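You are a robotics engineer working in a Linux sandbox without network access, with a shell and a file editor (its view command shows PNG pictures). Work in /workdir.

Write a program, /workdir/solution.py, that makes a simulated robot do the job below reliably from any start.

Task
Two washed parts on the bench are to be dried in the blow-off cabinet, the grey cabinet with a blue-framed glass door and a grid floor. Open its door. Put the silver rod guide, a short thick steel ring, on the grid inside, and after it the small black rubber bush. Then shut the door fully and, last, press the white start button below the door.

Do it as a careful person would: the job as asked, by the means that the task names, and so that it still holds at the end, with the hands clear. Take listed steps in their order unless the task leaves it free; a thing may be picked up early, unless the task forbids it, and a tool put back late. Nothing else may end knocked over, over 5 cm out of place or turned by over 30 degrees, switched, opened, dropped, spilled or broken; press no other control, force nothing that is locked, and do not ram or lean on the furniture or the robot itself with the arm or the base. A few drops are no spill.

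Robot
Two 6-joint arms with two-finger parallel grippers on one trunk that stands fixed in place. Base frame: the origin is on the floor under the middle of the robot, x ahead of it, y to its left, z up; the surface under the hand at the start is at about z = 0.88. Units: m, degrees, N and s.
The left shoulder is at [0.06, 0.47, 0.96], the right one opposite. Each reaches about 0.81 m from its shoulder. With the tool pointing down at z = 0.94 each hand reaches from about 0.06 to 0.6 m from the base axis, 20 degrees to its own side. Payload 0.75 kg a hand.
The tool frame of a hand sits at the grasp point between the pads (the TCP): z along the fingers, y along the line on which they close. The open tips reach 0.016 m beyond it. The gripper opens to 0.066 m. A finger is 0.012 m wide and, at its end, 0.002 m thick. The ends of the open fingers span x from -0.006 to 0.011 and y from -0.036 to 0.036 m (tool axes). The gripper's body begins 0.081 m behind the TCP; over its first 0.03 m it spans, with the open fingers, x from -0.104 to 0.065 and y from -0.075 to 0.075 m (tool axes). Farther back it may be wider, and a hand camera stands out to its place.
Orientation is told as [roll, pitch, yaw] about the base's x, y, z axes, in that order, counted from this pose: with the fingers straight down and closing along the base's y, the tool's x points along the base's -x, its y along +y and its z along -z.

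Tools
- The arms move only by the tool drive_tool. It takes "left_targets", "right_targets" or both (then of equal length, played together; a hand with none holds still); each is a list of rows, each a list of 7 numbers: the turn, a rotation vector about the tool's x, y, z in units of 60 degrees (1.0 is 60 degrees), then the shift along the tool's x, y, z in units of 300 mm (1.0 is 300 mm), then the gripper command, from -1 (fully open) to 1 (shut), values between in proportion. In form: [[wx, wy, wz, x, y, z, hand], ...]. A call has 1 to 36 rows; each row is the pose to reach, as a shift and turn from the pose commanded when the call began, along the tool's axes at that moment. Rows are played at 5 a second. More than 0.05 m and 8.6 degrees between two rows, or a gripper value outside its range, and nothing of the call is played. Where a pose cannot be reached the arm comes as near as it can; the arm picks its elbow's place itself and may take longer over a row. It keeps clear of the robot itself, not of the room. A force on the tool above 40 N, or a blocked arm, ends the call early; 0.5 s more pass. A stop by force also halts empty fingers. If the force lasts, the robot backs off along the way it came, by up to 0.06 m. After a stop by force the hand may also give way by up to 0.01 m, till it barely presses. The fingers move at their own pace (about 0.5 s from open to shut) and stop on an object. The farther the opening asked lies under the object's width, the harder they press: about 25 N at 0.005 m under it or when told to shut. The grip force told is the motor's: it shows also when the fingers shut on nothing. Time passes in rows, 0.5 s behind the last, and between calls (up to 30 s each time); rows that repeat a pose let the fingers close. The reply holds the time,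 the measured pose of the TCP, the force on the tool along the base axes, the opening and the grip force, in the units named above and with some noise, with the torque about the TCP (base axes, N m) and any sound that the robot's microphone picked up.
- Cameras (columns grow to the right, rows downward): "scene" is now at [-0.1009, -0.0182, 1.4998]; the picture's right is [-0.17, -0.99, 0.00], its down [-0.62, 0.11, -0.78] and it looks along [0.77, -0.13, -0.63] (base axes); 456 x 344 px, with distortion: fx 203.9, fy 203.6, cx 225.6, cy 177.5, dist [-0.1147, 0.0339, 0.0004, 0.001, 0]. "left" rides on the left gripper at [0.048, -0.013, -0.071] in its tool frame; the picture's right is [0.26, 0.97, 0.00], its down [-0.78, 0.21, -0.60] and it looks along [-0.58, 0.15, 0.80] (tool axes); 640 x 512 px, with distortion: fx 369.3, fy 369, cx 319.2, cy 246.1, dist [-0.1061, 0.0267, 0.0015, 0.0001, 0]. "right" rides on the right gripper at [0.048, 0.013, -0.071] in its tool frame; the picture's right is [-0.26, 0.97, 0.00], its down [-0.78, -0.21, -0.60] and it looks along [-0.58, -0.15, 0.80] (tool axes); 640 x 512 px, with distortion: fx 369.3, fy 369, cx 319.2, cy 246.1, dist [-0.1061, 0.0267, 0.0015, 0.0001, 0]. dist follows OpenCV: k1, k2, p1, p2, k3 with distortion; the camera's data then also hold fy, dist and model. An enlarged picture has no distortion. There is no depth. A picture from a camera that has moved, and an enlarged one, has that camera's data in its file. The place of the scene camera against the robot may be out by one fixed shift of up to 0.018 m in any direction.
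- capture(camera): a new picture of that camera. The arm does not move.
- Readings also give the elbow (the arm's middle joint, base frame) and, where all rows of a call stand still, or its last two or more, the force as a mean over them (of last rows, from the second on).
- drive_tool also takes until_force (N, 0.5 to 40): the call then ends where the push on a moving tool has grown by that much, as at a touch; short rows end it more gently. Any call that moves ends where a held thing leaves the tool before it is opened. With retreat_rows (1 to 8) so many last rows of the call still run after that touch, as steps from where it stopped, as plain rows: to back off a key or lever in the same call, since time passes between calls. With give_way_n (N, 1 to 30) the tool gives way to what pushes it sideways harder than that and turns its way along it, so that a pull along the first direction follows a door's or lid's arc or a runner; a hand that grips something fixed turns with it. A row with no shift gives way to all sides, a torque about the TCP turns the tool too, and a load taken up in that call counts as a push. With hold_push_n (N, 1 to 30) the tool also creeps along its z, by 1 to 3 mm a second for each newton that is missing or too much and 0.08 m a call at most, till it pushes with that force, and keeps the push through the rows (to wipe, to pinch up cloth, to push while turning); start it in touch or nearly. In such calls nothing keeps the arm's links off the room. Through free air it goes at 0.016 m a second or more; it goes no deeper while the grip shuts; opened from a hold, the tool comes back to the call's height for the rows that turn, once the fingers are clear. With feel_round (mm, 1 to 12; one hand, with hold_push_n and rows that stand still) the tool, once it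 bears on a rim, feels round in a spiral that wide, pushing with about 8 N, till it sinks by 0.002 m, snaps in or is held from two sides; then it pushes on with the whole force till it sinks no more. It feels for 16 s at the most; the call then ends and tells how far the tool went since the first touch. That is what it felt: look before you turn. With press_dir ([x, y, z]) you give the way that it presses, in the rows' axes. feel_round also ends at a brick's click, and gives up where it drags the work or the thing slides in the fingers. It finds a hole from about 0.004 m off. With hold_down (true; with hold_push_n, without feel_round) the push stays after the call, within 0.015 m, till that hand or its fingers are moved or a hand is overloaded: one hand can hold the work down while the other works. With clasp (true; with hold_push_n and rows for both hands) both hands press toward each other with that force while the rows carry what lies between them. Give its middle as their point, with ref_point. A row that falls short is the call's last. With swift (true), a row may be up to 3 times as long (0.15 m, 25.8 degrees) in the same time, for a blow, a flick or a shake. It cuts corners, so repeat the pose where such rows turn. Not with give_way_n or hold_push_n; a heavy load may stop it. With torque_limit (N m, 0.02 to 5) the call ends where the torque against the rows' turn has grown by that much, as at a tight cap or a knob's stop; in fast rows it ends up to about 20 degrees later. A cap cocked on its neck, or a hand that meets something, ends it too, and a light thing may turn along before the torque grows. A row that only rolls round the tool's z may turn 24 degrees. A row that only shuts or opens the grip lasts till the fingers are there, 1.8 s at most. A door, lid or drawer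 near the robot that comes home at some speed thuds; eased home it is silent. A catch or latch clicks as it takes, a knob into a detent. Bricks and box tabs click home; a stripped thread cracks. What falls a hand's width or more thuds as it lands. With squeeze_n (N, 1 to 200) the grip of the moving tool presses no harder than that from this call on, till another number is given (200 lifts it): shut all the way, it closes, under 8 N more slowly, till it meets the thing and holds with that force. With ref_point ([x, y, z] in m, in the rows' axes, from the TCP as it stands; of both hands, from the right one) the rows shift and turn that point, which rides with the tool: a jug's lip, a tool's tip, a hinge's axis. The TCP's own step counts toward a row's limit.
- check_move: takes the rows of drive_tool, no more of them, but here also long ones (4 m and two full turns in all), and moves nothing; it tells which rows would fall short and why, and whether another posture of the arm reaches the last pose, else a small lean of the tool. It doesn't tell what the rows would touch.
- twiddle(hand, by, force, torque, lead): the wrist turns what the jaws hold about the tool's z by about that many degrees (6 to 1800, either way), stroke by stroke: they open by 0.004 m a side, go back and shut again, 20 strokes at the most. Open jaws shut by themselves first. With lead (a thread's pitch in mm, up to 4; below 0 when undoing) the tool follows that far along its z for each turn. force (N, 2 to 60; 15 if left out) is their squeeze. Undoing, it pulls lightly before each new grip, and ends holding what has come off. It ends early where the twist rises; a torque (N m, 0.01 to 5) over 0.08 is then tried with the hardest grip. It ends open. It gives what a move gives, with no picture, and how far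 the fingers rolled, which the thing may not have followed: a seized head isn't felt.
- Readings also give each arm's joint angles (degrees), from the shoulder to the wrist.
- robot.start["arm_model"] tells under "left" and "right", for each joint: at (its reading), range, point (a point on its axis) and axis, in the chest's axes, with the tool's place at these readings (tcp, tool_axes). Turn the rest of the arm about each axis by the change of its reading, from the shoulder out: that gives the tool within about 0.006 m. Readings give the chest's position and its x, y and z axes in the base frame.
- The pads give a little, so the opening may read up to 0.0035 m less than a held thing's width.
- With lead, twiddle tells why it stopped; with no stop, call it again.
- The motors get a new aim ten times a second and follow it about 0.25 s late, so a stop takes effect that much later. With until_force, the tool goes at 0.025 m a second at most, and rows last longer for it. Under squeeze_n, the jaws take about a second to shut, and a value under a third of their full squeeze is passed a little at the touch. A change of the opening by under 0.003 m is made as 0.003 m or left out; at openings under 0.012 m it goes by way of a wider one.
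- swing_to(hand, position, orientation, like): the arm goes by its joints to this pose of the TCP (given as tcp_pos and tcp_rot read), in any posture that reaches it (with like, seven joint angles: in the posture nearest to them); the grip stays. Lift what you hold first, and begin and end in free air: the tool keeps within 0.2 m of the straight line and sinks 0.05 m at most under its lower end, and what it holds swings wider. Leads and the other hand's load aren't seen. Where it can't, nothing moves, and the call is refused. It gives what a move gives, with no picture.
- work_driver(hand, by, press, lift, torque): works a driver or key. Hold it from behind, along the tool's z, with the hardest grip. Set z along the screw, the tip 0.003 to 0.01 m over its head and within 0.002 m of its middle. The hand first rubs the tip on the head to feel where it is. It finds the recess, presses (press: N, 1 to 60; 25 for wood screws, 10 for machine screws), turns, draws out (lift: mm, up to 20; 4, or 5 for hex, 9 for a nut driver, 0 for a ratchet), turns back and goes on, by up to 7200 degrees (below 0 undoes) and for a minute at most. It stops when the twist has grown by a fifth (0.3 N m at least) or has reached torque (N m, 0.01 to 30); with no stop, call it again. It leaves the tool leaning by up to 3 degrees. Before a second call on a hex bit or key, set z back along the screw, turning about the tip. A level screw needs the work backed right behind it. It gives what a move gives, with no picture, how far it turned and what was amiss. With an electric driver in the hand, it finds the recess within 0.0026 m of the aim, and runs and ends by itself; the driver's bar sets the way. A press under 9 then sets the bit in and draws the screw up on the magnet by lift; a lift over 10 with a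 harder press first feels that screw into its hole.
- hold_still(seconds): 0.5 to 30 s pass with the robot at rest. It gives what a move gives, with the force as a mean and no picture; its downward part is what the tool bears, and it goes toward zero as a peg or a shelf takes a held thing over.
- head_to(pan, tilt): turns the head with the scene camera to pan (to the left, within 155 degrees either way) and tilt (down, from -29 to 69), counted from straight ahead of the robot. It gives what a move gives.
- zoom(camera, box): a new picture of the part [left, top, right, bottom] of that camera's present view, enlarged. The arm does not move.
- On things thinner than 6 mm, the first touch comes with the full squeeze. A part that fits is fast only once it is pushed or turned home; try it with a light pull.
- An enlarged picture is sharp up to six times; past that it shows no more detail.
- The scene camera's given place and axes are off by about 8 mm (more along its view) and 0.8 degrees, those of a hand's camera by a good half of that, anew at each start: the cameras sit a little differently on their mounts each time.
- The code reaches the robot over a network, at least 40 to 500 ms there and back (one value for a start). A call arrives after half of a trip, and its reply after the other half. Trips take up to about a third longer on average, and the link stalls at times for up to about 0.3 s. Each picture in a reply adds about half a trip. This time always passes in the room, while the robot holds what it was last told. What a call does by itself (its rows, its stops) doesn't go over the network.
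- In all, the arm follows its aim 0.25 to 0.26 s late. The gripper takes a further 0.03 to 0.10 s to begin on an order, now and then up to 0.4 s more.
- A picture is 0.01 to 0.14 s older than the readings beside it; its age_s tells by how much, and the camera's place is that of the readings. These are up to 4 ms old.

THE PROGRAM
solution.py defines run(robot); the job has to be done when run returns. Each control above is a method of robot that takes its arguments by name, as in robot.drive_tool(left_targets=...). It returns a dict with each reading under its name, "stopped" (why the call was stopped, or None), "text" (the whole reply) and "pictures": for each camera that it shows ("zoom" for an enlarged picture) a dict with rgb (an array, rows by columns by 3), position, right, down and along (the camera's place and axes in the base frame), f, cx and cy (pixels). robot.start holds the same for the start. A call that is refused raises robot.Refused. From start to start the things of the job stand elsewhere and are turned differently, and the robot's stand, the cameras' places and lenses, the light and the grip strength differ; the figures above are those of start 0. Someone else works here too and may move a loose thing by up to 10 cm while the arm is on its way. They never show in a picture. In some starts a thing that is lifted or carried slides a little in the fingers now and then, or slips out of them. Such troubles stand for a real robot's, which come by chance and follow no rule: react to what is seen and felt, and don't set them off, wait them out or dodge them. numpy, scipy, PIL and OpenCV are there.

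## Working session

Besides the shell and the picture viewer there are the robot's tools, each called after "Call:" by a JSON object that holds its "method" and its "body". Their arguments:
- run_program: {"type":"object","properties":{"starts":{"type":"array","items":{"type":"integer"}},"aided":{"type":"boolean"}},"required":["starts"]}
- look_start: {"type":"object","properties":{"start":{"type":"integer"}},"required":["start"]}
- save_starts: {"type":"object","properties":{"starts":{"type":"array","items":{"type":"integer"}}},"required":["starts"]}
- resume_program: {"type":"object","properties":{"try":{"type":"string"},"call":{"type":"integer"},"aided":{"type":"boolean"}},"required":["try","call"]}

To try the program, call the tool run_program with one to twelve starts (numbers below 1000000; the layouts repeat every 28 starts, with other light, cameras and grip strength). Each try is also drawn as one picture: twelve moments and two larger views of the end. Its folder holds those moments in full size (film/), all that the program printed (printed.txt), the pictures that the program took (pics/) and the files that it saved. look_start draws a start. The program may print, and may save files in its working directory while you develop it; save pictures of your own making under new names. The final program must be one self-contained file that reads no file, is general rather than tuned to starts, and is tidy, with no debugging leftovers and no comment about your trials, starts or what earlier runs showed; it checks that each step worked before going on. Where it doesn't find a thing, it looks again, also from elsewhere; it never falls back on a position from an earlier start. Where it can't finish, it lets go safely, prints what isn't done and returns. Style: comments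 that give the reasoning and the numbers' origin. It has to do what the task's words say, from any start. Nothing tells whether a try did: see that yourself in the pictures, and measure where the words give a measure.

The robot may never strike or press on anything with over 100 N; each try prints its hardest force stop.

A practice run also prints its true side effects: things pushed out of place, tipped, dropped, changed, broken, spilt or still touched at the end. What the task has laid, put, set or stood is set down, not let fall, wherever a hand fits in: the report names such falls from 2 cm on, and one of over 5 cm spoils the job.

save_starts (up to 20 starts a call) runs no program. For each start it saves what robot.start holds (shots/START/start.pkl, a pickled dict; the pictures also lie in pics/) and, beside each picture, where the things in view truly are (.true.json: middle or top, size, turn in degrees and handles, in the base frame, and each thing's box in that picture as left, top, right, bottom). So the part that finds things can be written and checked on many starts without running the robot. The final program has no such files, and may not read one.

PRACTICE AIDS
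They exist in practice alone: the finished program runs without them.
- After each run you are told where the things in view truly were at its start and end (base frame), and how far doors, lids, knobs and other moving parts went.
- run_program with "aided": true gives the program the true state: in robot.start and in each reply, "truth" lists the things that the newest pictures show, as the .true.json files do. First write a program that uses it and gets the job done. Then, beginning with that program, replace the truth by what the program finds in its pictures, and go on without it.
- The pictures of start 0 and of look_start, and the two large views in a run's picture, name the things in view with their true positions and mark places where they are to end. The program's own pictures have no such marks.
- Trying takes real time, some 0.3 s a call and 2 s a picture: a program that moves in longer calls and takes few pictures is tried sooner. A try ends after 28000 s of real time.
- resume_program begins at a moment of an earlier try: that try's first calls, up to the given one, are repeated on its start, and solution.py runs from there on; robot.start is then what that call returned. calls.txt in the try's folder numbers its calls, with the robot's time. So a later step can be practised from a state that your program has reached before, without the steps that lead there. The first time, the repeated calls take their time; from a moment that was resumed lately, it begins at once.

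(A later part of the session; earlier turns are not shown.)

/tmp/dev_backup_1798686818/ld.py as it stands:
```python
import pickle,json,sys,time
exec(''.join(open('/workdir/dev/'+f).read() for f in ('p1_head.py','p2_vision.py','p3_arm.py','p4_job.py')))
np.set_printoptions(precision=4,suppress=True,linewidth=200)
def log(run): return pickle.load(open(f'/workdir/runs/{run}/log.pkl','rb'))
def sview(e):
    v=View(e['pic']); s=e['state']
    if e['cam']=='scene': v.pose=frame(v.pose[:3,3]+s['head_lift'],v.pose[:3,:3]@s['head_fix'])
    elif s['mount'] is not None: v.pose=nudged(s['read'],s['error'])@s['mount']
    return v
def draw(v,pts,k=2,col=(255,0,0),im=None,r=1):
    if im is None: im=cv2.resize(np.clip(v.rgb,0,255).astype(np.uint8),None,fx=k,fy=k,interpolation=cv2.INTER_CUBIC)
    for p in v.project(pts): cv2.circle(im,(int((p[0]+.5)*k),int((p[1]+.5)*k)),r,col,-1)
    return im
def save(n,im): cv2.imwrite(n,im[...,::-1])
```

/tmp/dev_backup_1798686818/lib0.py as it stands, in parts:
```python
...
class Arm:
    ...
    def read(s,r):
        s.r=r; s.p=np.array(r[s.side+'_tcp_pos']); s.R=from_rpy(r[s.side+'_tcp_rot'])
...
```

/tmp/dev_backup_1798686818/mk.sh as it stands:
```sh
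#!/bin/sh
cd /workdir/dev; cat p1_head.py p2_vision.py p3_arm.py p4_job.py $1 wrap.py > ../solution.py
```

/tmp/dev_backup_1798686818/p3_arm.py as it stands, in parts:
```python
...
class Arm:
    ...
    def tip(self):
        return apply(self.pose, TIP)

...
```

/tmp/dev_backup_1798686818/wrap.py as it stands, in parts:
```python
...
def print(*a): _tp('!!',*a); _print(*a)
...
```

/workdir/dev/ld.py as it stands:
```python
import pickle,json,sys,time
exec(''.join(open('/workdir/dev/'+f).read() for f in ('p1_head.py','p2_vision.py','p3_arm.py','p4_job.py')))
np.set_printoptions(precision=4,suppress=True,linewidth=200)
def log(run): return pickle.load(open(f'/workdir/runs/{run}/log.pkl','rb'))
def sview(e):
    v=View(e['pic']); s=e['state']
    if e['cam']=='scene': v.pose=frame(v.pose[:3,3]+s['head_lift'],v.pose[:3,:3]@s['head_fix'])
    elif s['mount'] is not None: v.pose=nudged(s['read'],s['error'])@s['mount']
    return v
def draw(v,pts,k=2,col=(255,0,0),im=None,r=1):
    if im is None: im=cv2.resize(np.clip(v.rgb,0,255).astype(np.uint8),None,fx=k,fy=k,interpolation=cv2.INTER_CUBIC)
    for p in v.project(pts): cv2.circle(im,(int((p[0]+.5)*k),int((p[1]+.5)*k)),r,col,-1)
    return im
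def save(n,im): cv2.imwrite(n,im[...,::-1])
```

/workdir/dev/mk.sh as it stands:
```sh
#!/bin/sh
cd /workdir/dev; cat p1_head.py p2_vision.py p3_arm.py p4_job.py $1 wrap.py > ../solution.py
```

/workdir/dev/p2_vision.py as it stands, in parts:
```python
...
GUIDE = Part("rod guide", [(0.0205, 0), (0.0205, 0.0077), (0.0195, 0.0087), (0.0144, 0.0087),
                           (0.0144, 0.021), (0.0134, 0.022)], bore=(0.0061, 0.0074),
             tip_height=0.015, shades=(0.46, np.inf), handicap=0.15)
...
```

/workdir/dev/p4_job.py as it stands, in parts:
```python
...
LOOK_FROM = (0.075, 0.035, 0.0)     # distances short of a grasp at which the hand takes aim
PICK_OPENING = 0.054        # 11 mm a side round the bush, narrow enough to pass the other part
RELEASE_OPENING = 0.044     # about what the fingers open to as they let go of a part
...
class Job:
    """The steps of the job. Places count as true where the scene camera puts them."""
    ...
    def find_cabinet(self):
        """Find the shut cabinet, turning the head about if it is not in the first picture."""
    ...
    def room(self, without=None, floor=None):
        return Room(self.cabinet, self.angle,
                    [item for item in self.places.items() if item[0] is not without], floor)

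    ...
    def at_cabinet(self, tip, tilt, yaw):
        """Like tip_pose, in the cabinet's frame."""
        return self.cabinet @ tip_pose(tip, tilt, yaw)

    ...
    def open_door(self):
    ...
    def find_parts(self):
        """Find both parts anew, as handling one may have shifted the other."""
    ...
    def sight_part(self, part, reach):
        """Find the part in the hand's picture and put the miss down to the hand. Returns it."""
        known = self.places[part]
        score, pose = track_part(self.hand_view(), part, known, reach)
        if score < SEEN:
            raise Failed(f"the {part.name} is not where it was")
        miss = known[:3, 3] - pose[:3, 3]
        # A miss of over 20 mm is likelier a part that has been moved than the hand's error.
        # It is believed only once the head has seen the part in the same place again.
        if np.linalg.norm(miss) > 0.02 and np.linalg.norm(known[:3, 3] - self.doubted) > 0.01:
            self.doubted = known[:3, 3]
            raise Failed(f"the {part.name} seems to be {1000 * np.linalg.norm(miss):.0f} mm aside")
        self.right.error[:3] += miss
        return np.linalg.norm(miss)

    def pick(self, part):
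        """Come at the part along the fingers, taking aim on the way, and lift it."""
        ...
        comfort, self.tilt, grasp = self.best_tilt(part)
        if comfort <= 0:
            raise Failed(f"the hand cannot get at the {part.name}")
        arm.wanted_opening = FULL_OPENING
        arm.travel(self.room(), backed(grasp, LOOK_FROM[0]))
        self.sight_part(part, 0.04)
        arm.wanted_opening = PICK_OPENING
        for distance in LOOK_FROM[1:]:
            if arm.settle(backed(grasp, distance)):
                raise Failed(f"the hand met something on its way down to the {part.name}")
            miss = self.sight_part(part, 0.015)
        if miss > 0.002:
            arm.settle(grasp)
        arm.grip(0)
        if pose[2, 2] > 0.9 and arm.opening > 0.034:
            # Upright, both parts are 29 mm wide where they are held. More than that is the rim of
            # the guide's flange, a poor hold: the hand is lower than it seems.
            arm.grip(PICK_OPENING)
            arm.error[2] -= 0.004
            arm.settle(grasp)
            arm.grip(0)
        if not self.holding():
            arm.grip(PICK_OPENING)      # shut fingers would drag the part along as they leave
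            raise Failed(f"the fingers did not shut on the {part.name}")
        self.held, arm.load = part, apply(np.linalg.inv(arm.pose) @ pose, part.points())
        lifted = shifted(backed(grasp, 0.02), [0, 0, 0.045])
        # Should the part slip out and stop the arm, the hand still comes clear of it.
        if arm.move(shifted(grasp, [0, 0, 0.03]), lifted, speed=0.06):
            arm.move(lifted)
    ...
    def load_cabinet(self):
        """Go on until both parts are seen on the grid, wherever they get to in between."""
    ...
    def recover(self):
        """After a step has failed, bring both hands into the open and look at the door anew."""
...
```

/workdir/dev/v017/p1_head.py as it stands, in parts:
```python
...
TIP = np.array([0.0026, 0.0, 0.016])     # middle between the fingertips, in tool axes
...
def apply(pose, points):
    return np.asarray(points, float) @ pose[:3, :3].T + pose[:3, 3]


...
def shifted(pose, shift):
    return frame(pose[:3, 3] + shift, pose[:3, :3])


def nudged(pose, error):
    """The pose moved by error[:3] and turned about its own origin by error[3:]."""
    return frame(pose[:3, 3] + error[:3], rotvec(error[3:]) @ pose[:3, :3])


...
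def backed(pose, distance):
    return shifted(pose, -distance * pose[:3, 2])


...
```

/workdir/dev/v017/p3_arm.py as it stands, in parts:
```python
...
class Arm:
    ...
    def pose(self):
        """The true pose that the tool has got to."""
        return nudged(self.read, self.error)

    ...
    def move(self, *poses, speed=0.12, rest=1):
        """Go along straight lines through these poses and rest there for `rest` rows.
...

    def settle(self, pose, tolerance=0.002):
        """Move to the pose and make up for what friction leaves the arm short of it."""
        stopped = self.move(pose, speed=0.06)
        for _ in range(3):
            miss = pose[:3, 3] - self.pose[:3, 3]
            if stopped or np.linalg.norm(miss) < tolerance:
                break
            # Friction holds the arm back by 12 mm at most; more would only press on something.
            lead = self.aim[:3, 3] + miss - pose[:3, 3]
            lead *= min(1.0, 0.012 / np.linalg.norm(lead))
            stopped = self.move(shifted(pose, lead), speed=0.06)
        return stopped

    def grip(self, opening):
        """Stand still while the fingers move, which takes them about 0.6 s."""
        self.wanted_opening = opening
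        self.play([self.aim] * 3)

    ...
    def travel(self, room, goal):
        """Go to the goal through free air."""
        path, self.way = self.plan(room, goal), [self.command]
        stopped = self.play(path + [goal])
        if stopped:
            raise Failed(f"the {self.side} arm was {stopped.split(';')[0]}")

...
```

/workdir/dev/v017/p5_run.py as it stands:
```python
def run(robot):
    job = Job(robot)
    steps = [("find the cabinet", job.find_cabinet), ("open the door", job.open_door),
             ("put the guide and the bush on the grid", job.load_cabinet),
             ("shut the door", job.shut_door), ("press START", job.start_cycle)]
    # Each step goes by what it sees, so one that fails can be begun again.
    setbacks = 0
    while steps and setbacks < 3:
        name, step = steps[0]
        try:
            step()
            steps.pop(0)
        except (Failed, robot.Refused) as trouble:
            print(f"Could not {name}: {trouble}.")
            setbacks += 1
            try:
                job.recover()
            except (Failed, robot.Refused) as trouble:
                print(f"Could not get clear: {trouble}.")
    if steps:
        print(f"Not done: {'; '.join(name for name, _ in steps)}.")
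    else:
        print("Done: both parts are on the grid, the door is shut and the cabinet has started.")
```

Call:
{"method": "run_program", "body": {"starts": [4,13,18], "aided": true}}

```text
start 4: the program ran to its end; ended at 259 s after 133 calls; force stops 0; side effects: none; picture: runs/018_start4/film.png
truly, at the start (base frame, m): blow-off cabinet door middle [0.483, -0.152, 1.162], turned to 0.0 degrees (shut 0.0, open 110.0); wet rod guide middle [0.412, -0.403, 0.891], turned 26.0 degrees; blow-off cabinet grid top [0.635, -0.15, 1.012], turned -90.0 degrees; test bush middle [0.435, -0.228, 0.895], turned 44.0 degrees; salt test coupon middle [0.445, 0.34, 0.921], turned -90.0 degrees; salt spray chamber start button middle [0.37, 0.385, 0.83], slid to -0.0 (shut 0.0, open 0.004); venting drill guard door middle [0.484, -0.748, 1.264], turned to 0.0 degrees (shut 0.0, open 110.0); venting drill start button middle [0.468, -0.705, 0.915], slid to -0.0 (shut 0.0, open 0.004); salt spray chamber stop button middle [0.37, 0.295, 0.83], slid to -0.0 (shut 0.0, open 0.004); venting drill stop button middle [0.468, -0.795, 0.915], slid to -0.0 (shut 0.0, open 0.004)
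truly, at the end (base frame, m): blow-off cabinet door middle [0.265, 0.059, 1.162], turned to 92.6 degrees (shut 0.0, open 110.0); wet rod guide middle [0.575, -0.13, 1.023], turned 68.0 degrees; blow-off cabinet grid top [0.635, -0.15, 1.012], turned -90.0 degrees; test bush middle [0.576, -0.209, 1.027], turned 26.0 degrees; blow-off cabinet start button middle [0.468, -0.105, 0.915], slid to -0.0 (shut 0.0, open 0.004); salt test coupon middle [0.445, 0.34, 0.921], turned -90.0 degrees; venting drill start button middle [0.468, -0.705, 0.915], slid to -0.0 (shut 0.0, open 0.004); salt spray chamber start button middle [0.37, 0.385, 0.83], slid to -0.0 (shut 0.0, open 0.004); venting drill guard door middle [0.484, -0.748, 1.264], turned to 0.0 degrees (shut 0.0, open 110.0); blow-off cabinet stop button middle [0.468, -0.195, 0.915], slid to -0.0 (shut 0.0, open 0.004); salt spray chamber stop button middle [0.37, 0.295, 0.83], slid to -0.0 (shut 0.0, open 0.004); venting drill stop button middle [0.468, -0.795, 0.915], slid to -0.0 (shut 0.0, open 0.004); air bench nuts drawer middle [0.526, -0.595, 0.747], slid to 0.0 (shut 0.0, open 0.352)
truly, parts that move: blow-off cabinet door turns from 0 (shut) to 110 (open) degrees: 0 at the start, 0 to 92.6 on the way, 92.6 at the end; salt spray chamber start button slides from 0 (shut) to 4 (open) mm: -0 at the start, -0 to -0 on the way, -0 at the end; venting drill guard door turns from 0 (shut) to 110 (open) degrees: 0 at the start, 0 to 0 on the way, 0 at the end; venting drill start button slides from 0 (shut) to 4 (open) mm: -0 at the start, -0 to -0 on the way, -0 at the end; salt spray chamber stop button slides from 0 (shut) to 4 (open) mm: -0 at the start, -0 to -0 on the way, -0 at the end; venting drill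 stop button slides from 0 (shut) to 4 (open) mm: -0 at the start, -0 to -0 on the way, -0 at the end; blow-off cabinet start button slides from 0 (shut) to 4 (open) mm: -0 at the start, -0 to -0 on the way, -0 at the end; blow-off cabinet stop button slides from 0 (shut) to 4 (open) mm: -0 at the start, -0 to -0 on the way, -0 at the end
apart 0.037412539305299475 0.03689143713274279 0.5813473353855232 True
loaded

start 13: the program ran to its end; ended at 248 s after 141 calls; force stops 0; side effects: none; picture: runs/018_start13/film.png
truly, at the start (base frame, m): blow-off cabinet door middle [0.483, -0.052, 1.162], turned to 0.0 degrees (shut 0.0, open 110.0); wet rod guide middle [0.455, -0.303, 0.891], turned 82.0 degrees; blow-off cabinet grid top [0.635, -0.05, 1.012], turned -90.0 degrees; test bush middle [0.333, -0.248, 0.895], turned -141.0 degrees; blow-off cabinet start button middle [0.468, -0.005, 0.915], slid to -0.0 (shut 0.0, open 0.004); venting drill guard door middle [0.484, -0.648, 1.264], turned to 0.0 degrees (shut 0.0, open 110.0); salt test coupon middle [0.445, 0.44, 0.921], turned -90.0 degrees; venting drill start button middle [0.468, -0.605, 0.915], slid to -0.0 (shut 0.0, open 0.004); salt spray chamber start button middle [0.37, 0.485, 0.83], slid to -0.0 (shut 0.0, open 0.004); salt spray chamber stop button middle [0.37, 0.395, 0.83], slid to -0.0 (shut 0.0, open 0.004); venting drill stop button middle [0.468, -0.695, 0.915], slid to -0.0 (shut 0.0, open 0.004); venting drill drill middle [0.645, -0.672, 1.08], turned to -0.0 degrees (shut 0.0, open 360.0)
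truly, at the end (base frame, m): blow-off cabinet door middle [0.265, 0.162, 1.162], turned to 93.5 degrees (shut 0.0, open 110.0); wet rod guide middle [0.562, -0.048, 1.023], turned 119.0 degrees; blow-off cabinet grid top [0.635, -0.05, 1.012], turned -90.0 degrees; test bush middle [0.561, -0.126, 1.027], turned -139.0 degrees; blow-off cabinet start button middle [0.468, -0.005, 0.915], slid to -0.0 (shut 0.0, open 0.004); venting drill start button middle [0.468, -0.605, 0.915], slid to -0.0 (shut 0.0, open 0.004); salt test coupon middle [0.445, 0.44, 0.921], turned -90.0 degrees; venting drill guard door middle [0.484, -0.648, 1.264], turned to 0.0 degrees (shut 0.0, open 110.0); venting drill stop button middle [0.468, -0.695, 0.915], slid to -0.0 (shut 0.0, open 0.004); salt spray chamber start button middle [0.37, 0.485, 0.83], slid to -0.0 (shut 0.0, open 0.004); salt spray chamber stop button middle [0.37, 0.395, 0.83], slid to -0.0 (shut 0.0, open 0.004); venting drill drill middle [0.645, -0.672, 1.08], turned to -0.0 degrees (shut 0.0, open 360.0); air bench nuts drawer middle [0.526, -0.495, 0.747], slid to 0.0 (shut 0.0, open 0.352); blow-off cabinet stop button middle [0.468, -0.095, 0.915], slid to -0.0 (shut 0.0, open 0.004); venting drill drill slide middle [0.645, -0.754, 1.077], slid to 0.0 (shut 0.0, open 0.036)
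truly, parts that move: blow-off cabinet door turns from 0 (shut) to 110 (open) degrees: 0 at the start, 0 to 93.5 on the way, 93.5 at the end; blow-off cabinet start button slides from 0 (shut) to 4 (open) mm: -0 at the start, -0 to -0 on the way, -0 at the end; venting drill guard door turns from 0 (shut) to 110 (open) degrees: 0 at the start, 0 to 0 on the way, 0 at the end; venting drill start button slides from 0 (shut) to 4 (open) mm: -0 at the start, -0 to -0 on the way, -0 at the end; salt spray chamber start button slides from 0 (shut) to 4 (open) mm: -0 at the start, -0 to -0 on the way, -0 at the end; salt spray chamber stop button slides from 0 (shut) to 4 (open) mm: -0 at the start, -0 to -0 on the way, -0 at the end; venting drill stop button slides from 0 (shut) to 4 (open) mm: -0 at the start, -0 to -0 on the way, -0 at the end; venting drill drill turns from 0 (shut) to 360 (open) degrees: -0 at the start, -0 to -0 on the way, -0 at the end
apart 0.037050975562434925 0.009947192960330205 0.5625897779807782 True
loaded

start 18: the program ran to its end; ended at 237 s after 146 calls; force stops 0; side effects: none; picture: runs/018_start18/film.png
truly, at the start (base frame, m): blow-off cabinet door middle [0.433, -0.102, 1.162], turned to 0.0 degrees (shut 0.0, open 110.0); wet rod guide middle [0.387, -0.351, 0.891], turned -48.0 degrees; blow-off cabinet grid top [0.585, -0.1, 1.012], turned -90.0 degrees; test bush middle [0.305, -0.172, 0.895], turned 134.0 degrees; blow-off cabinet start button middle [0.418, -0.055, 0.915], slid to -0.0 (shut 0.0, open 0.004); salt test coupon middle [0.395, 0.39, 0.921], turned -90.0 degrees; salt spray chamber start button middle [0.32, 0.435, 0.83], slid to -0.0 (shut 0.0, open 0.004); venting drill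 guard door middle [0.434, -0.698, 1.264], turned to 0.0 degrees (shut 0.0, open 110.0); salt spray chamber stop button middle [0.32, 0.345, 0.83], slid to -0.0 (shut 0.0, open 0.004); venting drill start button middle [0.418, -0.655, 0.915], slid to -0.0 (shut 0.0, open 0.004); blow-off cabinet stop button middle [0.418, -0.145, 0.915], slid to -0.0 (shut 0.0, open 0.004); venting drill stop button middle [0.418, -0.745, 0.915], slid to -0.0 (shut 0.0, open 0.004)
truly, at the end (base frame, m): blow-off cabinet door middle [0.215, 0.107, 1.162], turned to 91.9 degrees (shut 0.0, open 110.0); wet rod guide middle [0.523, -0.077, 1.023], turned -18.0 degrees; blow-off cabinet grid top [0.585, -0.1, 1.012], turned -90.0 degrees; test bush middle [0.524, -0.156, 1.027], turned 105.0 degrees; blow-off cabinet start button middle [0.418, -0.055, 0.915], slid to -0.0 (shut 0.0, open 0.004); salt test coupon middle [0.395, 0.39, 0.921], turned -90.0 degrees; venting drill start button middle [0.418, -0.655, 0.915], slid to -0.0 (shut 0.0, open 0.004); venting drill guard door middle [0.434, -0.698, 1.264], turned to 0.0 degrees (shut 0.0, open 110.0); salt spray chamber start button middle [0.32, 0.435, 0.83], slid to -0.0 (shut 0.0, open 0.004); salt spray chamber stop button middle [0.32, 0.345, 0.83], slid to -0.0 (shut 0.0, open 0.004); venting drill stop button middle [0.418, -0.745, 0.915], slid to -0.0 (shut 0.0, open 0.004); blow-off cabinet stop button middle [0.418, -0.145, 0.915], slid to -0.0 (shut 0.0, open 0.004); air bench nuts drawer middle [0.476, -0.545, 0.747], slid to 0.0 (shut 0.0, open 0.352); venting drill drill middle [0.595, -0.722, 1.08], turned to -0.0 degrees (shut 0.0, open 360.0)
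truly, parts that move: blow-off cabinet door turns from 0 (shut) to 110 (open) degrees: 0 at the start, 0 to 91.9 on the way, 91.9 at the end; blow-off cabinet start button slides from 0 (shut) to 4 (open) mm: -0 at the start, -0 to -0 on the way, -0 at the end; salt spray chamber start button slides from 0 (shut) to 4 (open) mm: -0 at the start, -0 to -0 on the way, -0 at the end; venting drill guard door turns from 0 (shut) to 110 (open) degrees: 0 at the start, 0 to 0 on the way, 0 at the end; salt spray chamber stop button slides from 0 (shut) to 4 (open) mm: -0 at the start, -0 to -0 on the way, -0 at the end; venting drill start button slides from 0 (shut) to 4 (open) mm: -0 at the start, -0 to -0 on the way, -0 at the end; blow-off cabinet stop button slides from 0 (shut) to 4 (open) mm: -0 at the start, -0 to -0 on the way, -0 at the end; venting drill stop button slides from 0 (shut) to 4 (open) mm: -0 at the start, -0 to -0 on the way, -0 at the end
apart 0.03807193259289688 0.0759644217216332 0.527139276078868 True
loaded
```

```bash
cd /workdir/dev; for d in ../runs/018*; do echo $d; grep -E 'grip<pick|grip<set_down|STOP|thud' $d/trace.txt | sed -E 's/ p\[.*\] o/ o/; s/ J\[.*//' | tr '\n' ';'; echo; grep -oE 'track_part.*' $d/trace.txt | awk '{print $NF}' | tr '\n' ' '; echo; done
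cat > e9.py <<'E'
def run(robot):
    # practice only: aim too low at the guide, then recover while holding it, then do the job
    job = Job(robot); job.find_cabinet(); job.open_door()
    job.find_parts(); GUIDE.tip_height=0.0095
    job.pick(GUIDE); print('opening',job.right.opening); GUIDE.tip_height=0.015
    job.right.travel(job.room(GUIDE), job.at_cabinet([-0.075, -0.27, 1.035], job.tilt, 25))
    job.recover(); job.load_cabinet(); print('loaded')
E
./mk.sh e9.py
```

```text
../runs/018_start13
#39 79.8 grip<pick r3 o27.8 g33;#49 95.5 grip<set_down r3 o45.6 g0;#68 126.3 grip<pick r3 o27.8 g32;#78 141.1 grip<set_down<set_aside r3 o45.6 g0;#96 169.6 grip<pick r3 o28.1 g33;#108 189.7 grip<set_down<place r3 o46.2 g0;#124 219.6 grip<pick r3 o28.1 g32;#134 236.3 grip<set_down<place r3 o46.2 g0;
0.72 0.72 0.64 0.70 0.67 0.67 0.72 0.69 0.58 0.72 0.71 0.61 
../runs/018_start18
#42 79.1 grip<pick r3 o27.8 g31;#51 92.6 grip<set_down r3 o45.8 g0;#71 120.6 grip<pick r3 o28.1 g31;#82 137.8 grip<set_down<set_aside r3 o46.1 g0;#101 164.6 grip<pick r3 o28.4 g31;#111 181.3 grip<set_down<place r3 o46.1 g0;#128 209.1 grip<pick r3 o28.1 g31;#139 225.7 grip<set_down<place r3 o46.1 g0;
0.70 0.70 0.65 0.69 0.69 0.63 0.68 0.64 0.57 0.70 0.70 0.64 
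../runs/018_start4
#39 87.1 grip<pick r3 o27.9 g32;#47 101.6 grip<set_down r3 o45.9 g0;#66 133.6 grip<pick r3 o27.7 g33;#75 151.7 grip<set_down<set_aside r3 o45.5 g0;#89 176.7 grip<pick r3 o28.0 g33;#100 198.0 grip<set_down<place r3 o46.0 g0;#116 228.3 grip<pick r3 o27.4 g32;#126 246.6 grip<set_down<place r3 o45.4 g0;
0.60 0.61 0.58 0.68 0.68 0.67 0.69 0.65 0.58 0.70 0.67 0.64 
```

Call:
{"method": "run_program", "body": {"starts": [16,22], "aided": true}}

```text
start 16: the program ran to its end; ended at 286 s after 143 calls; force stops 0; side effects: none; picture: runs/019_start16/film.png
truly, at the start (base frame, m): blow-off cabinet door middle [0.433, -0.002, 1.162], turned to 0.0 degrees (shut 0.0, open 110.0); wet rod guide middle [0.398, -0.42, 0.891], turned -34.0 degrees; blow-off cabinet grid top [0.585, 0.0, 1.012], turned -90.0 degrees; test bush middle [0.361, -0.198, 0.895], turned -49.0 degrees; blow-off cabinet start button middle [0.418, 0.045, 0.915], slid to -0.0 (shut 0.0, open 0.004); venting drill guard door middle [0.434, -0.598, 1.264], turned to 0.0 degrees (shut 0.0, open 110.0); salt test coupon middle [0.395, 0.49, 0.921], turned -90.0 degrees; venting drill start button middle [0.418, -0.555, 0.915], slid to -0.0 (shut 0.0, open 0.004); venting drill stop button middle [0.418, -0.645, 0.915], slid to -0.0 (shut 0.0, open 0.004); salt spray chamber stop button middle [0.32, 0.445, 0.83], slid to -0.0 (shut 0.0, open 0.004); salt spray chamber start button middle [0.32, 0.535, 0.83], slid to -0.0 (shut 0.0, open 0.004); venting drill drill middle [0.595, -0.622, 1.08], turned to -0.0 degrees (shut 0.0, open 360.0); venting drill drill slide middle [0.595, -0.704, 1.077], slid to 0.0 (shut 0.0, open 0.036); air bench nuts drawer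 middle [0.476, -0.445, 0.747], slid to 0.0 (shut 0.0, open 0.352); salt spray chamber test time dial middle [0.311, 0.49, 0.71], turned to 0.0 degrees (shut 0.0, open 120.0)
truly, at the end (base frame, m): blow-off cabinet door middle [0.215, 0.218, 1.162], turned to 95.0 degrees (shut 0.0, open 110.0); wet rod guide middle [0.516, 0.008, 1.023], turned -14.0 degrees; blow-off cabinet grid top [0.585, 0.0, 1.012], turned -90.0 degrees; test bush middle [0.506, -0.06, 1.027], turned -104.0 degrees; blow-off cabinet start button middle [0.418, 0.045, 0.915], slid to -0.0 (shut 0.0, open 0.004); salt test coupon middle [0.395, 0.49, 0.921], turned -90.0 degrees; venting drill start button middle [0.418, -0.555, 0.915], slid to -0.0 (shut 0.0, open 0.004); venting drill guard door middle [0.434, -0.598, 1.264], turned to 0.0 degrees (shut 0.0, open 110.0); venting drill stop button middle [0.418, -0.645, 0.915], slid to -0.0 (shut 0.0, open 0.004); salt spray chamber stop button middle [0.32, 0.445, 0.83], slid to -0.0 (shut 0.0, open 0.004); salt spray chamber start button middle [0.32, 0.535, 0.83], slid to -0.0 (shut 0.0, open 0.004); venting drill drill middle [0.595, -0.622, 1.08], turned to -0.0 degrees (shut 0.0, open 360.0); air bench nuts drawer middle [0.476, -0.445, 0.747], slid to 0.0 (shut 0.0, open 0.352); venting drill drill slide middle [0.595, -0.704, 1.077], slid to 0.0 (shut 0.0, open 0.036); salt spray chamber test time dial middle [0.311, 0.49, 0.71], turned to 0.0 degrees (shut 0.0, open 120.0)
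truly, parts that move: blow-off cabinet door turns from 0 (shut) to 110 (open) degrees: 0 at the start, 0 to 95 on the way, 95 at the end; blow-off cabinet start button slides from 0 (shut) to 4 (open) mm: -0 at the start, -0 to -0 on the way, -0 at the end; venting drill guard door turns from 0 (shut) to 110 (open) degrees: 0 at the start, 0 to 0 on the way, 0 at the end; venting drill start button slides from 0 (shut) to 4 (open) mm: -0 at the start, -0 to -0 on the way, -0 at the end; venting drill stop button slides from 0 (shut) to 4 (open) mm: -0 at the start, -0 to -0 on the way, -0 at the end; salt spray chamber stop button slides from 0 (shut) to 4 (open) mm: -0 at the start, -0 to -0 on the way, -0 at the end; salt spray chamber start button slides from 0 (shut) to 4 (open) mm: -0 at the start, -0 to -0 on the way, -0 at the end; venting drill drill turns from 0 (shut) to 360 (open) degrees: -0 at the start, -0 to -0 on the way, -0 at the end
opening 0.0277
Trying again: the rod guide is not where it was.
Trying again: the rubber bush seems to be 25 mm aside.
loaded

start 22: the program ran to its end; ended at 222 s after 117 calls; force stops 0; side effects: none; picture: runs/019_start22/film.png
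truly, at the start (base frame, m): blow-off cabinet door middle [0.483, -0.052, 1.162], turned to 0.0 degrees (shut 0.0, open 110.0); wet rod guide middle [0.416, -0.361, 0.891], turned 124.0 degrees; blow-off cabinet grid top [0.635, -0.05, 1.012], turned -90.0 degrees; test bush middle [0.353, -0.249, 0.895], turned 51.0 degrees; blow-off cabinet start button middle [0.468, -0.005, 0.915], slid to -0.0 (shut 0.0, open 0.004); venting drill guard door middle [0.484, -0.648, 1.264], turned to 0.0 degrees (shut 0.0, open 110.0); salt test coupon middle [0.445, 0.44, 0.921], turned -90.0 degrees; venting drill start button middle [0.468, -0.605, 0.915], slid to -0.0 (shut 0.0, open 0.004); salt spray chamber start button middle [0.37, 0.485, 0.83], slid to -0.0 (shut 0.0, open 0.004); salt spray chamber stop button middle [0.37, 0.395, 0.83], slid to -0.0 (shut 0.0, open 0.004); venting drill stop button middle [0.468, -0.695, 0.915], slid to -0.0 (shut 0.0, open 0.004); venting drill drill middle [0.645, -0.672, 1.08], turned to -0.0 degrees (shut 0.0, open 360.0)
truly, at the end (base frame, m): blow-off cabinet door middle [0.265, 0.158, 1.162], turned to 92.4 degrees (shut 0.0, open 110.0); wet rod guide middle [0.56, -0.059, 1.023], turned 156.0 degrees; blow-off cabinet grid top [0.635, -0.05, 1.012], turned -90.0 degrees; test bush middle [0.557, -0.121, 1.027], turned 62.0 degrees; blow-off cabinet start button middle [0.468, -0.005, 0.915], slid to -0.0 (shut 0.0, open 0.004); venting drill start button middle [0.468, -0.605, 0.915], slid to -0.0 (shut 0.0, open 0.004); salt test coupon middle [0.445, 0.44, 0.921], turned -90.0 degrees; venting drill guard door middle [0.484, -0.648, 1.264], turned to 0.0 degrees (shut 0.0, open 110.0); venting drill stop button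 middle [0.468, -0.695, 0.915], slid to -0.0 (shut 0.0, open 0.004); salt spray chamber start button middle [0.37, 0.485, 0.83], slid to -0.0 (shut 0.0, open 0.004); salt spray chamber stop button middle [0.37, 0.395, 0.83], slid to -0.0 (shut 0.0, open 0.004); venting drill drill middle [0.645, -0.672, 1.08], turned to -0.0 degrees (shut 0.0, open 360.0); air bench nuts drawer middle [0.526, -0.495, 0.747], slid to 0.0 (shut 0.0, open 0.352); venting drill drill slide middle [0.645, -0.754, 1.077], slid to 0.0 (shut 0.0, open 0.036)
truly, parts that move: blow-off cabinet door turns from 0 (shut) to 110 (open) degrees: 0 at the start, 0 to 92.4 on the way, 92.4 at the end; blow-off cabinet start button slides from 0 (shut) to 4 (open) mm: -0 at the start, -0 to -0 on the way, -0 at the end; venting drill guard door turns from 0 (shut) to 110 (open) degrees: 0 at the start, 0 to 0 on the way, 0 at the end; venting drill start button slides from 0 (shut) to 4 (open) mm: -0 at the start, -0 to -0 on the way, -0 at the end; salt spray chamber start button slides from 0 (shut) to 4 (open) mm: -0 at the start, -0 to -0 on the way, -0 at the end; salt spray chamber stop button slides from 0 (shut) to 4 (open) mm: -0 at the start, -0 to -0 on the way, -0 at the end; venting drill stop button slides from 0 (shut) to 4 (open) mm: -0 at the start, -0 to -0 on the way, -0 at the end; venting drill drill turns from 0 (shut) to 360 (open) degrees: -0 at the start, -0 to -0 on the way, -0 at the end
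opening 0.0279
loaded
```

```bash
cd /workdir/runs; for d in 019*; do echo $d; grep -E 'grip<pick|grip<set_down|STOP|thud|^!!|track_part|search_part' $d/trace.txt | sed -E 's/ p\[.*\] o/ o/; s/ J\[.*//; s/   > //' | cut -c1-130; done
```

```text
019_start16
search_part rubber bush rel [-0.0607 -0.4024  0.895 ] up 1.00 off [3.3 3.6 0. ] tilt 0 score 0.74
search_part rod guide rel [-0.0234 -0.6239  0.891 ] up 1.00 off [3.6 4.1 0. ] tilt 0 score 0.71
track_part rod guide rel [-0.0234 -0.6324  0.8891] up 1.00 off [ 3.6 -4.4 -1.9] tilt 0 score 0.65
track_part rod guide rel [-0.0246 -0.619   0.8869] up 1.00 off [ 2.4  9.  -4.1] tilt 0 score 0.59
track_part rod guide rel [-0.0232 -0.6227  0.8874] up 1.00 off [ 3.8  5.3 -3.6] tilt 0 score 0.52
#39 82.9 grip<pick r3 o39.8 g33
#40 84.5 grip<pick r3 o53.4 g0
#43 88.3 grip<pick r3 o27.7 g33
!! opening 0.0277
#53 107.2 grip<set_down<set_aside<recover r3 o45.6 g0
search_part rubber bush rel [-0.0622 -0.4039  0.895 ] up 1.00 off [1.8 2.1 0. ] tilt 0 score 0.76
search_part rod guide rel [-0.0694 -0.2074  0.891 ] up 1.00 off [-1.4 -2.4  0. ] tilt 0 score 0.72
track_part rod guide rel [-0.0569 -0.1904  0.9027] up 1.00 off [ 33.1 -30.4  11.7] tilt 0 score 0.19
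!! Trying again: the rod guide is not where it was.
search_part rubber bush rel [-0.0622 -0.4039  0.895 ] up 1.00 off [1.8 2.1 0. ] tilt 0 score 0.77
search_part rod guide rel [-0.091  -0.1611  0.891 ] up 1.00 off [-1.  -1.1  0. ] tilt 0 score 0.75
track_part rod guide rel [-0.0896 -0.1688  0.8893] up 1.00 off [ 0.4 -8.8 -1.7] tilt 0 score 0.67
track_part rod guide rel [-0.0926 -0.1577  0.8907] up 1.00 off [-2.6  2.3 -0.3] tilt 0 score 0.64
track_part rod guide rel [-0.0932 -0.1594  0.8917] up 1.00 off [-3.2  0.6  0.7] tilt 0 score 0.57
#82 165.0 grip<pick r3 o39.8 g33
#83 166.5 grip<pick r3 o53.4 g0
#88 172.6 grip<pick r3 o27.7 g33
#97 190.9 grip<set_down<place r3 o45.6 g0
search_part rubber bush rel [-0.0622 -0.4039  0.895 ] up 1.00 off [1.8 2.1 0. ] tilt 0 score 0.77
search_part rod guide rel [ 0.0879 -0.2005  1.023 ] up 1.00 off [-3.1 -0.5  0. ] tilt 0 score 0.62
track_part rubber bush rel [-0.0628 -0.4205  0.8766] up 1.00 off [  1.2 -14.5 -18.4] tilt 0 score 0.58
!! Trying again: the rubber bush seems to be 25 mm aside.
search_part rubber bush rel [-0.0622 -0.4039  0.895 ] up 1.00 off [1.8 2.1 0. ] tilt 0 score 0.76
search_part rod guide rel [ 0.0879 -0.2005  1.023 ] up 1.00 off [-3.1 -0.5  0. ] tilt 0 score 0.63
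track_part rubber bush rel [-0.0632 -0.4205  0.8763] up 1.00 off [  0.8 -14.5 -18.7] tilt 0 score 0.58
track_part rubber bush rel [-0.0653 -0.4005  0.8968] up 1.00 off [-1.3  5.5  1.8] tilt 0 score 0.60
track_part rubber bush rel [-0.0636 -0.4026  0.8978] up 1.00 off [0.4 3.4 2.8] tilt 0 score 0.57
#125 249.4 grip<pick r3 o28.1 g33
#136 272.2 grip<set_down<place r3 o46.0 g0
search_part rubber bush rel [ 0.079  -0.2671  1.027 ] up 1.00 off [-2.   0.9  0. ] tilt 0 score 0.63
search_part rod guide rel [ 0.0864 -0.2005  1.023 ] up 1.00 off [-4.6 -0.5  0. ] tilt 0 score 0.61
!! loaded
019_start22
search_part rubber bush rel [-0.1263 -0.4081  0.895 ] up 1.00 off [-4.3 -1.1  0. ] tilt 0 score 0.73
search_part rod guide rel [-0.0642 -0.5195  0.891 ] up 1.00 off [-5.2 -0.5  0. ] tilt 0 score 0.67
track_part rod guide rel [-0.0603 -0.5201  0.8987] up 1.00 off [-1.3 -1.1  7.7] tilt 0 score 0.70
track_part rod guide rel [-0.059  -0.5215  0.8893] up 1.00 off [-0.  -2.5 -1.7] tilt 0 score 0.67
track_part rod guide rel [-0.0626 -0.521   0.8914] up 1.00 off [-3.6 -2.   0.4] tilt 0 score 0.61
#38 80.9 grip<pick r3 o39.7 g33
#39 82.5 grip<pick r3 o53.7 g0
#43 87.4 grip<pick r3 o27.9 g32
!! opening 0.0279
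#55 108.6 grip<set_down<set_aside<recover r3 o45.6 g0
search_part rubber bush rel [-0.1278 -0.4065  0.895 ] up 1.00 off [-5.8  0.5  0. ] tilt 0 score 0.71
search_part rod guide rel [-0.086 -0.2    0.891] up 1.00 off [-6.  1.  0.] tilt 0 score 0.63
track_part rod guide rel [-0.085  -0.2022  0.8864] up 1.00 off [-5.  -1.2 -4.6] tilt 0 score 0.67
track_part rod guide rel [-0.0825 -0.1991  0.8912] up 1.00 off [-2.5  1.9  0.2] tilt 0 score 0.65
track_part rod guide rel [-0.0838 -0.1999  0.8921] up 1.00 off [-3.8  1.1  1.1] tilt 0 score 0.54
#73 142.4 grip<pick r3 o27.8 g33
#82 158.3 grip<set_down<place r3 o45.6 g0
search_part rubber bush rel [-0.1278 -0.4065  0.895 ] up 1.00 off [-5.8  0.5  0. ] tilt 0 score 0.73
search_part rod guide rel [ 0.082 -0.217  1.023] up 1.00 off [-3.  0.  0.] tilt 0 score 0.57
track_part rubber bush rel [-0.1249 -0.4115  0.8949] up 1.00 off [-2.9 -4.5 -0.1] tilt 0 score 0.68
track_part rubber bush rel [-0.1251 -0.4072  0.8955] up 1.00 off [-3.1 -0.2  0.5] tilt 0 score 0.63
track_part rubber bush rel [-0.1263 -0.4074  0.8953] up 1.00 off [-4.3 -0.4  0.3] tilt 0 score 0.60
#98 188.8 grip<pick r3 o27.4 g32
#110 209.4 grip<set_down<place r3 o45.4 g0
search_part rubber bush rel [ 0.079 -0.279  1.027] up 1.00 off [-3.  0.  0.] tilt 0 score 0.57
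search_part rod guide rel [ 0.0805 -0.217   1.023 ] up 1.00 off [-4.5  0.   0. ] tilt 0 score 0.57
!! loaded
```

```bash
cd /workdir/runs; grep -E -A14 'track_part rod guide rel \[-0.0896' 019_start16/trace.txt | cut -c1-150; cd ../dev; cat > t45.py <<'E'
exec(open('/workdir/dev/ld.py').read())
import glob,os,re
# where the fingertips stood over the part's foot when they shut, by the last hand picture and the readings after it
for d in sorted(glob.glob('/workdir/runs/01[6-9]*')):
    L={e['n']:e for e in pickle.load(open(d+'/log.pkl','rb'))}; lines=open(d+'/trace.txt').read().split('\n'); out=[]; last=None; n=0; first=False
    for l in lines:
        m=re.match(r'#(\d+) ',l)
        if m: n=int(m[1])
        m=re.search(r'track_part rod guide rel \[([^\]]*)\] up 1',l)
        if m: last=(L[n+1],np.array(m[1].split(),float)); first=True
        elif 'track_part' in l: first=False
        m=re.search(r'grip<pick r3 p\[([^\]]*)\].* o(\S+) g',l)
        if m and first:
            first=False; e,rel=last; s=e['state']; P=nudged(s['read'],s['error']); tip=apply(P,TIP); dz=float(m[1].split()[2])-s['read'][2,3]
            out.append(f"h{1000*(tip[2]+dz-(rel[2]-0.011)):.1f} t{np.degrees(np.arccos(-P[2,2])):.0f} o{m[2]}")
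    print(d[-12:],out)
E
python3 t45.py
```

```text
   > track_part rod guide rel [-0.0896 -0.1688  0.8893] up 1.00 off [ 0.4 -8.8 -1.7] tilt 0 score 0.67
#72 151.9 move<settle<pick r5 p[0.323 0.019 0.93 ] lag [ 0 -4 -5] 1.0 F[ -8 -12   3] o53.8 g0 J[ 56  20  99  42  22 -59]  
#73 153.0 move<settle<pick r2 p[0.324 0.022 0.935] lag [ 0 -4 -4] 0.8 F[ -8 -12   0] o53.8 g0 J[ 57  20  98  40  23 -57]  
   > track_part rod guide rel [-0.0926 -0.1577  0.8907] up 1.00 off [-2.6  2.3 -0.3] tilt 0 score 0.64
#75 156.4 move<settle<pick r5 p[0.328 0.045 0.904] lag [ 0 -4 -5] 1.0 F[ -8 -12   3] o53.8 g0 J[ 58  27  94  42  21 -58]  
#76 157.5 move<settle<pick r2 p[0.329 0.051 0.91 ] lag [ 1 -3 -5] 0.8 F[ -9 -13   1] o53.8 g0 J[ 58  27  92  40  21 -56]  
   > track_part rod guide rel [-0.0932 -0.1594  0.8917] up 1.00 off [-3.2  0.6  0.7] tilt 0 score 0.57
#78 159.9 move<settle<pick r2 p[0.328 0.051 0.908] lag [ 2  0 -2] 0.6 F[3 2 5] o53.8 g0 J[ 58  27  93  41  21 -57]  
#79 161.0 move<settle<pick r2 p[0.326 0.052 0.907] lag [ 2  0 -5] 0.8 F[3 3 3] o53.8 g0 J[ 58  27  93  41  21 -57]  
#80 162.2 move<settle<pick r2 p[0.326 0.051 0.907] lag [ 3 -1 -9] 0.9 F[4 4 1] o53.8 g0 J[ 58  27  93  40  21 -56]  
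#81 163.4 move<settle<pick r2 p[0.325 0.05  0.905] lag [  1  -3 -14] 1.6 F[-1 -3 -2] o53.8 g0 J[ 59  27  93  38  21 -54]  
#82 165.0 grip<pick r3 p[0.324 0.05  0.905] lag [  1  -3 -14] 1.8 F[ 0  0 -1] o39.8 g33 J[ 59  27  93  38  21 -54]  
#83 166.5 grip<pick r3 p[0.324 0.05  0.906] lag [  1  -2 -13] 1.6 F[3 6 1] o53.4 g0 J[ 59  27  93  38  21 -54]  
#84 167.7 move<settle<pick r2 p[0.326 0.051 0.907] lag [ 0 -1 -7] 1.0 F[2 3 3] o53.4 g0 J[ 58  27  93  40  21 -56]  
#85 168.8 move<settle<pick r2 p[0.325 0.049 0.905] lag [ -1  -4 -17] 1.8 F[-3 -6 -4] o53.4 g0 J[ 58  27  93  38  21 -55]  
016_start112 ['h14.9 t41 o27.9']
016_start114 ['h14.2 t45 o28.4']
016_start116 ['h13.9 t41 o28.0']
016_start117 ['h14.7 t45 o27.9']
016_start119 ['h14.9 t37 o27.8']
016_start121 ['h12.8 t45 o27.7']
016_start122 ['h14.6 t45 o28.4']
016_start123 ['h13.7 t41 o27.8']
017_start124 ['h14.5 t41 o28.3']
017_start125 ['h14.2 t49 o27.9']
017_start126 ['h14.5 t45 o28.1']
017_start127 ['h13.7 t53 o27.8']
017_start128 ['h10.2 t45 o39.9']
017_start129 ['h14.1 t41 o28.6']
017_start130 ['h14.1 t41 o27.8']
017_start131 ['h12.4 t33 o28.6']
017_start132 ['h14.7 t41 o28.3']
017_start133 ['h15.3 t41 o27.8']
/018_start13 ['h15.4 t49 o28.1']
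/018_start18 ['h16.3 t41 o28.4']
s/018_start4 ['h16.5 t41 o28.0']
/019_start16 ['h10.3 t45 o39.8', 'h9.5 t44 o39.8']
/019_start22 ['h10.2 t41 o39.7', 'h14.1 t45 o27.8']
```

```bash
cd /workdir/dev; python3 - <<'E'
def sub(f,a,b):
    t=open(f).read(); assert t.count(a)==1,(f,a,t.count(a)); open(f,'w').write(t.replace(a,b))
A='/workdir/dev/p3_arm.py'; J='/workdir/dev/p4_job.py'
t=open(A).read(); a=t.index("    def settle("); b=t.index("    def grip(")
t=t[:a]+'''    def settle(self, pose, tolerance=0.002, run_up=0.0):
        """Move to the pose, aiming as far past it as the arm trails. Returns any stop's reason.

        Friction swallows a small step back, but acts alike on each run-up along the fingers.
        """
        for _ in range(4):
            if np.linalg.norm(pose[:3, 3] - self.pose[:3, 3]) < tolerance:
                break
            # Friction holds the arm back by 12 mm at most; more would only press on something.
            lag = self.aim[:3, 3] - self.pose[:3, 3]
            aim = shifted(pose, lag * 0.012 / max(0.012, np.linalg.norm(lag)))
            stopped = self.move(backed(aim, run_up), aim, speed=0.06)
            if stopped:
                return stopped
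        return None

'''+t[b:]; open(A,'w').write(t)
sub(J,'''            if arm.settle(backed(grasp, distance)):
''','''            if arm.settle(backed(grasp, distance), run_up=RUN_UP):
''')
sub(J,'''            miss = self.sight_part(part, 0.015)
        if miss > 0.002:
            arm.settle(grasp)
''','''            self.sight_part(part, 0.015)
        arm.settle(grasp, run_up=RUN_UP)
''')
sub(J,'''            arm.error[2] -= 0.004
            arm.settle(grasp)
''','''            arm.error[2] -= 0.004
            arm.settle(grasp, run_up=RUN_UP)
''')
sub(J,'''put the miss down to the hand. Returns it."""''','''put the miss down to the hand."""''')
sub(J,'''        self.right.error[:3] += miss
        return np.linalg.norm(miss)
''','''        self.right.error[:3] += miss
''')
sub(J,'''PICK_OPENING = 0.054 ''','''RUN_UP = 0.025              # twice as far as friction lets the arm trail
PICK_OPENING = 0.054 ''')
E
awk 'length>100{print FILENAME": "FNR}' p[1-5]_*.py; ./mk.sh p5_run.py
```

```text
(no output)
```

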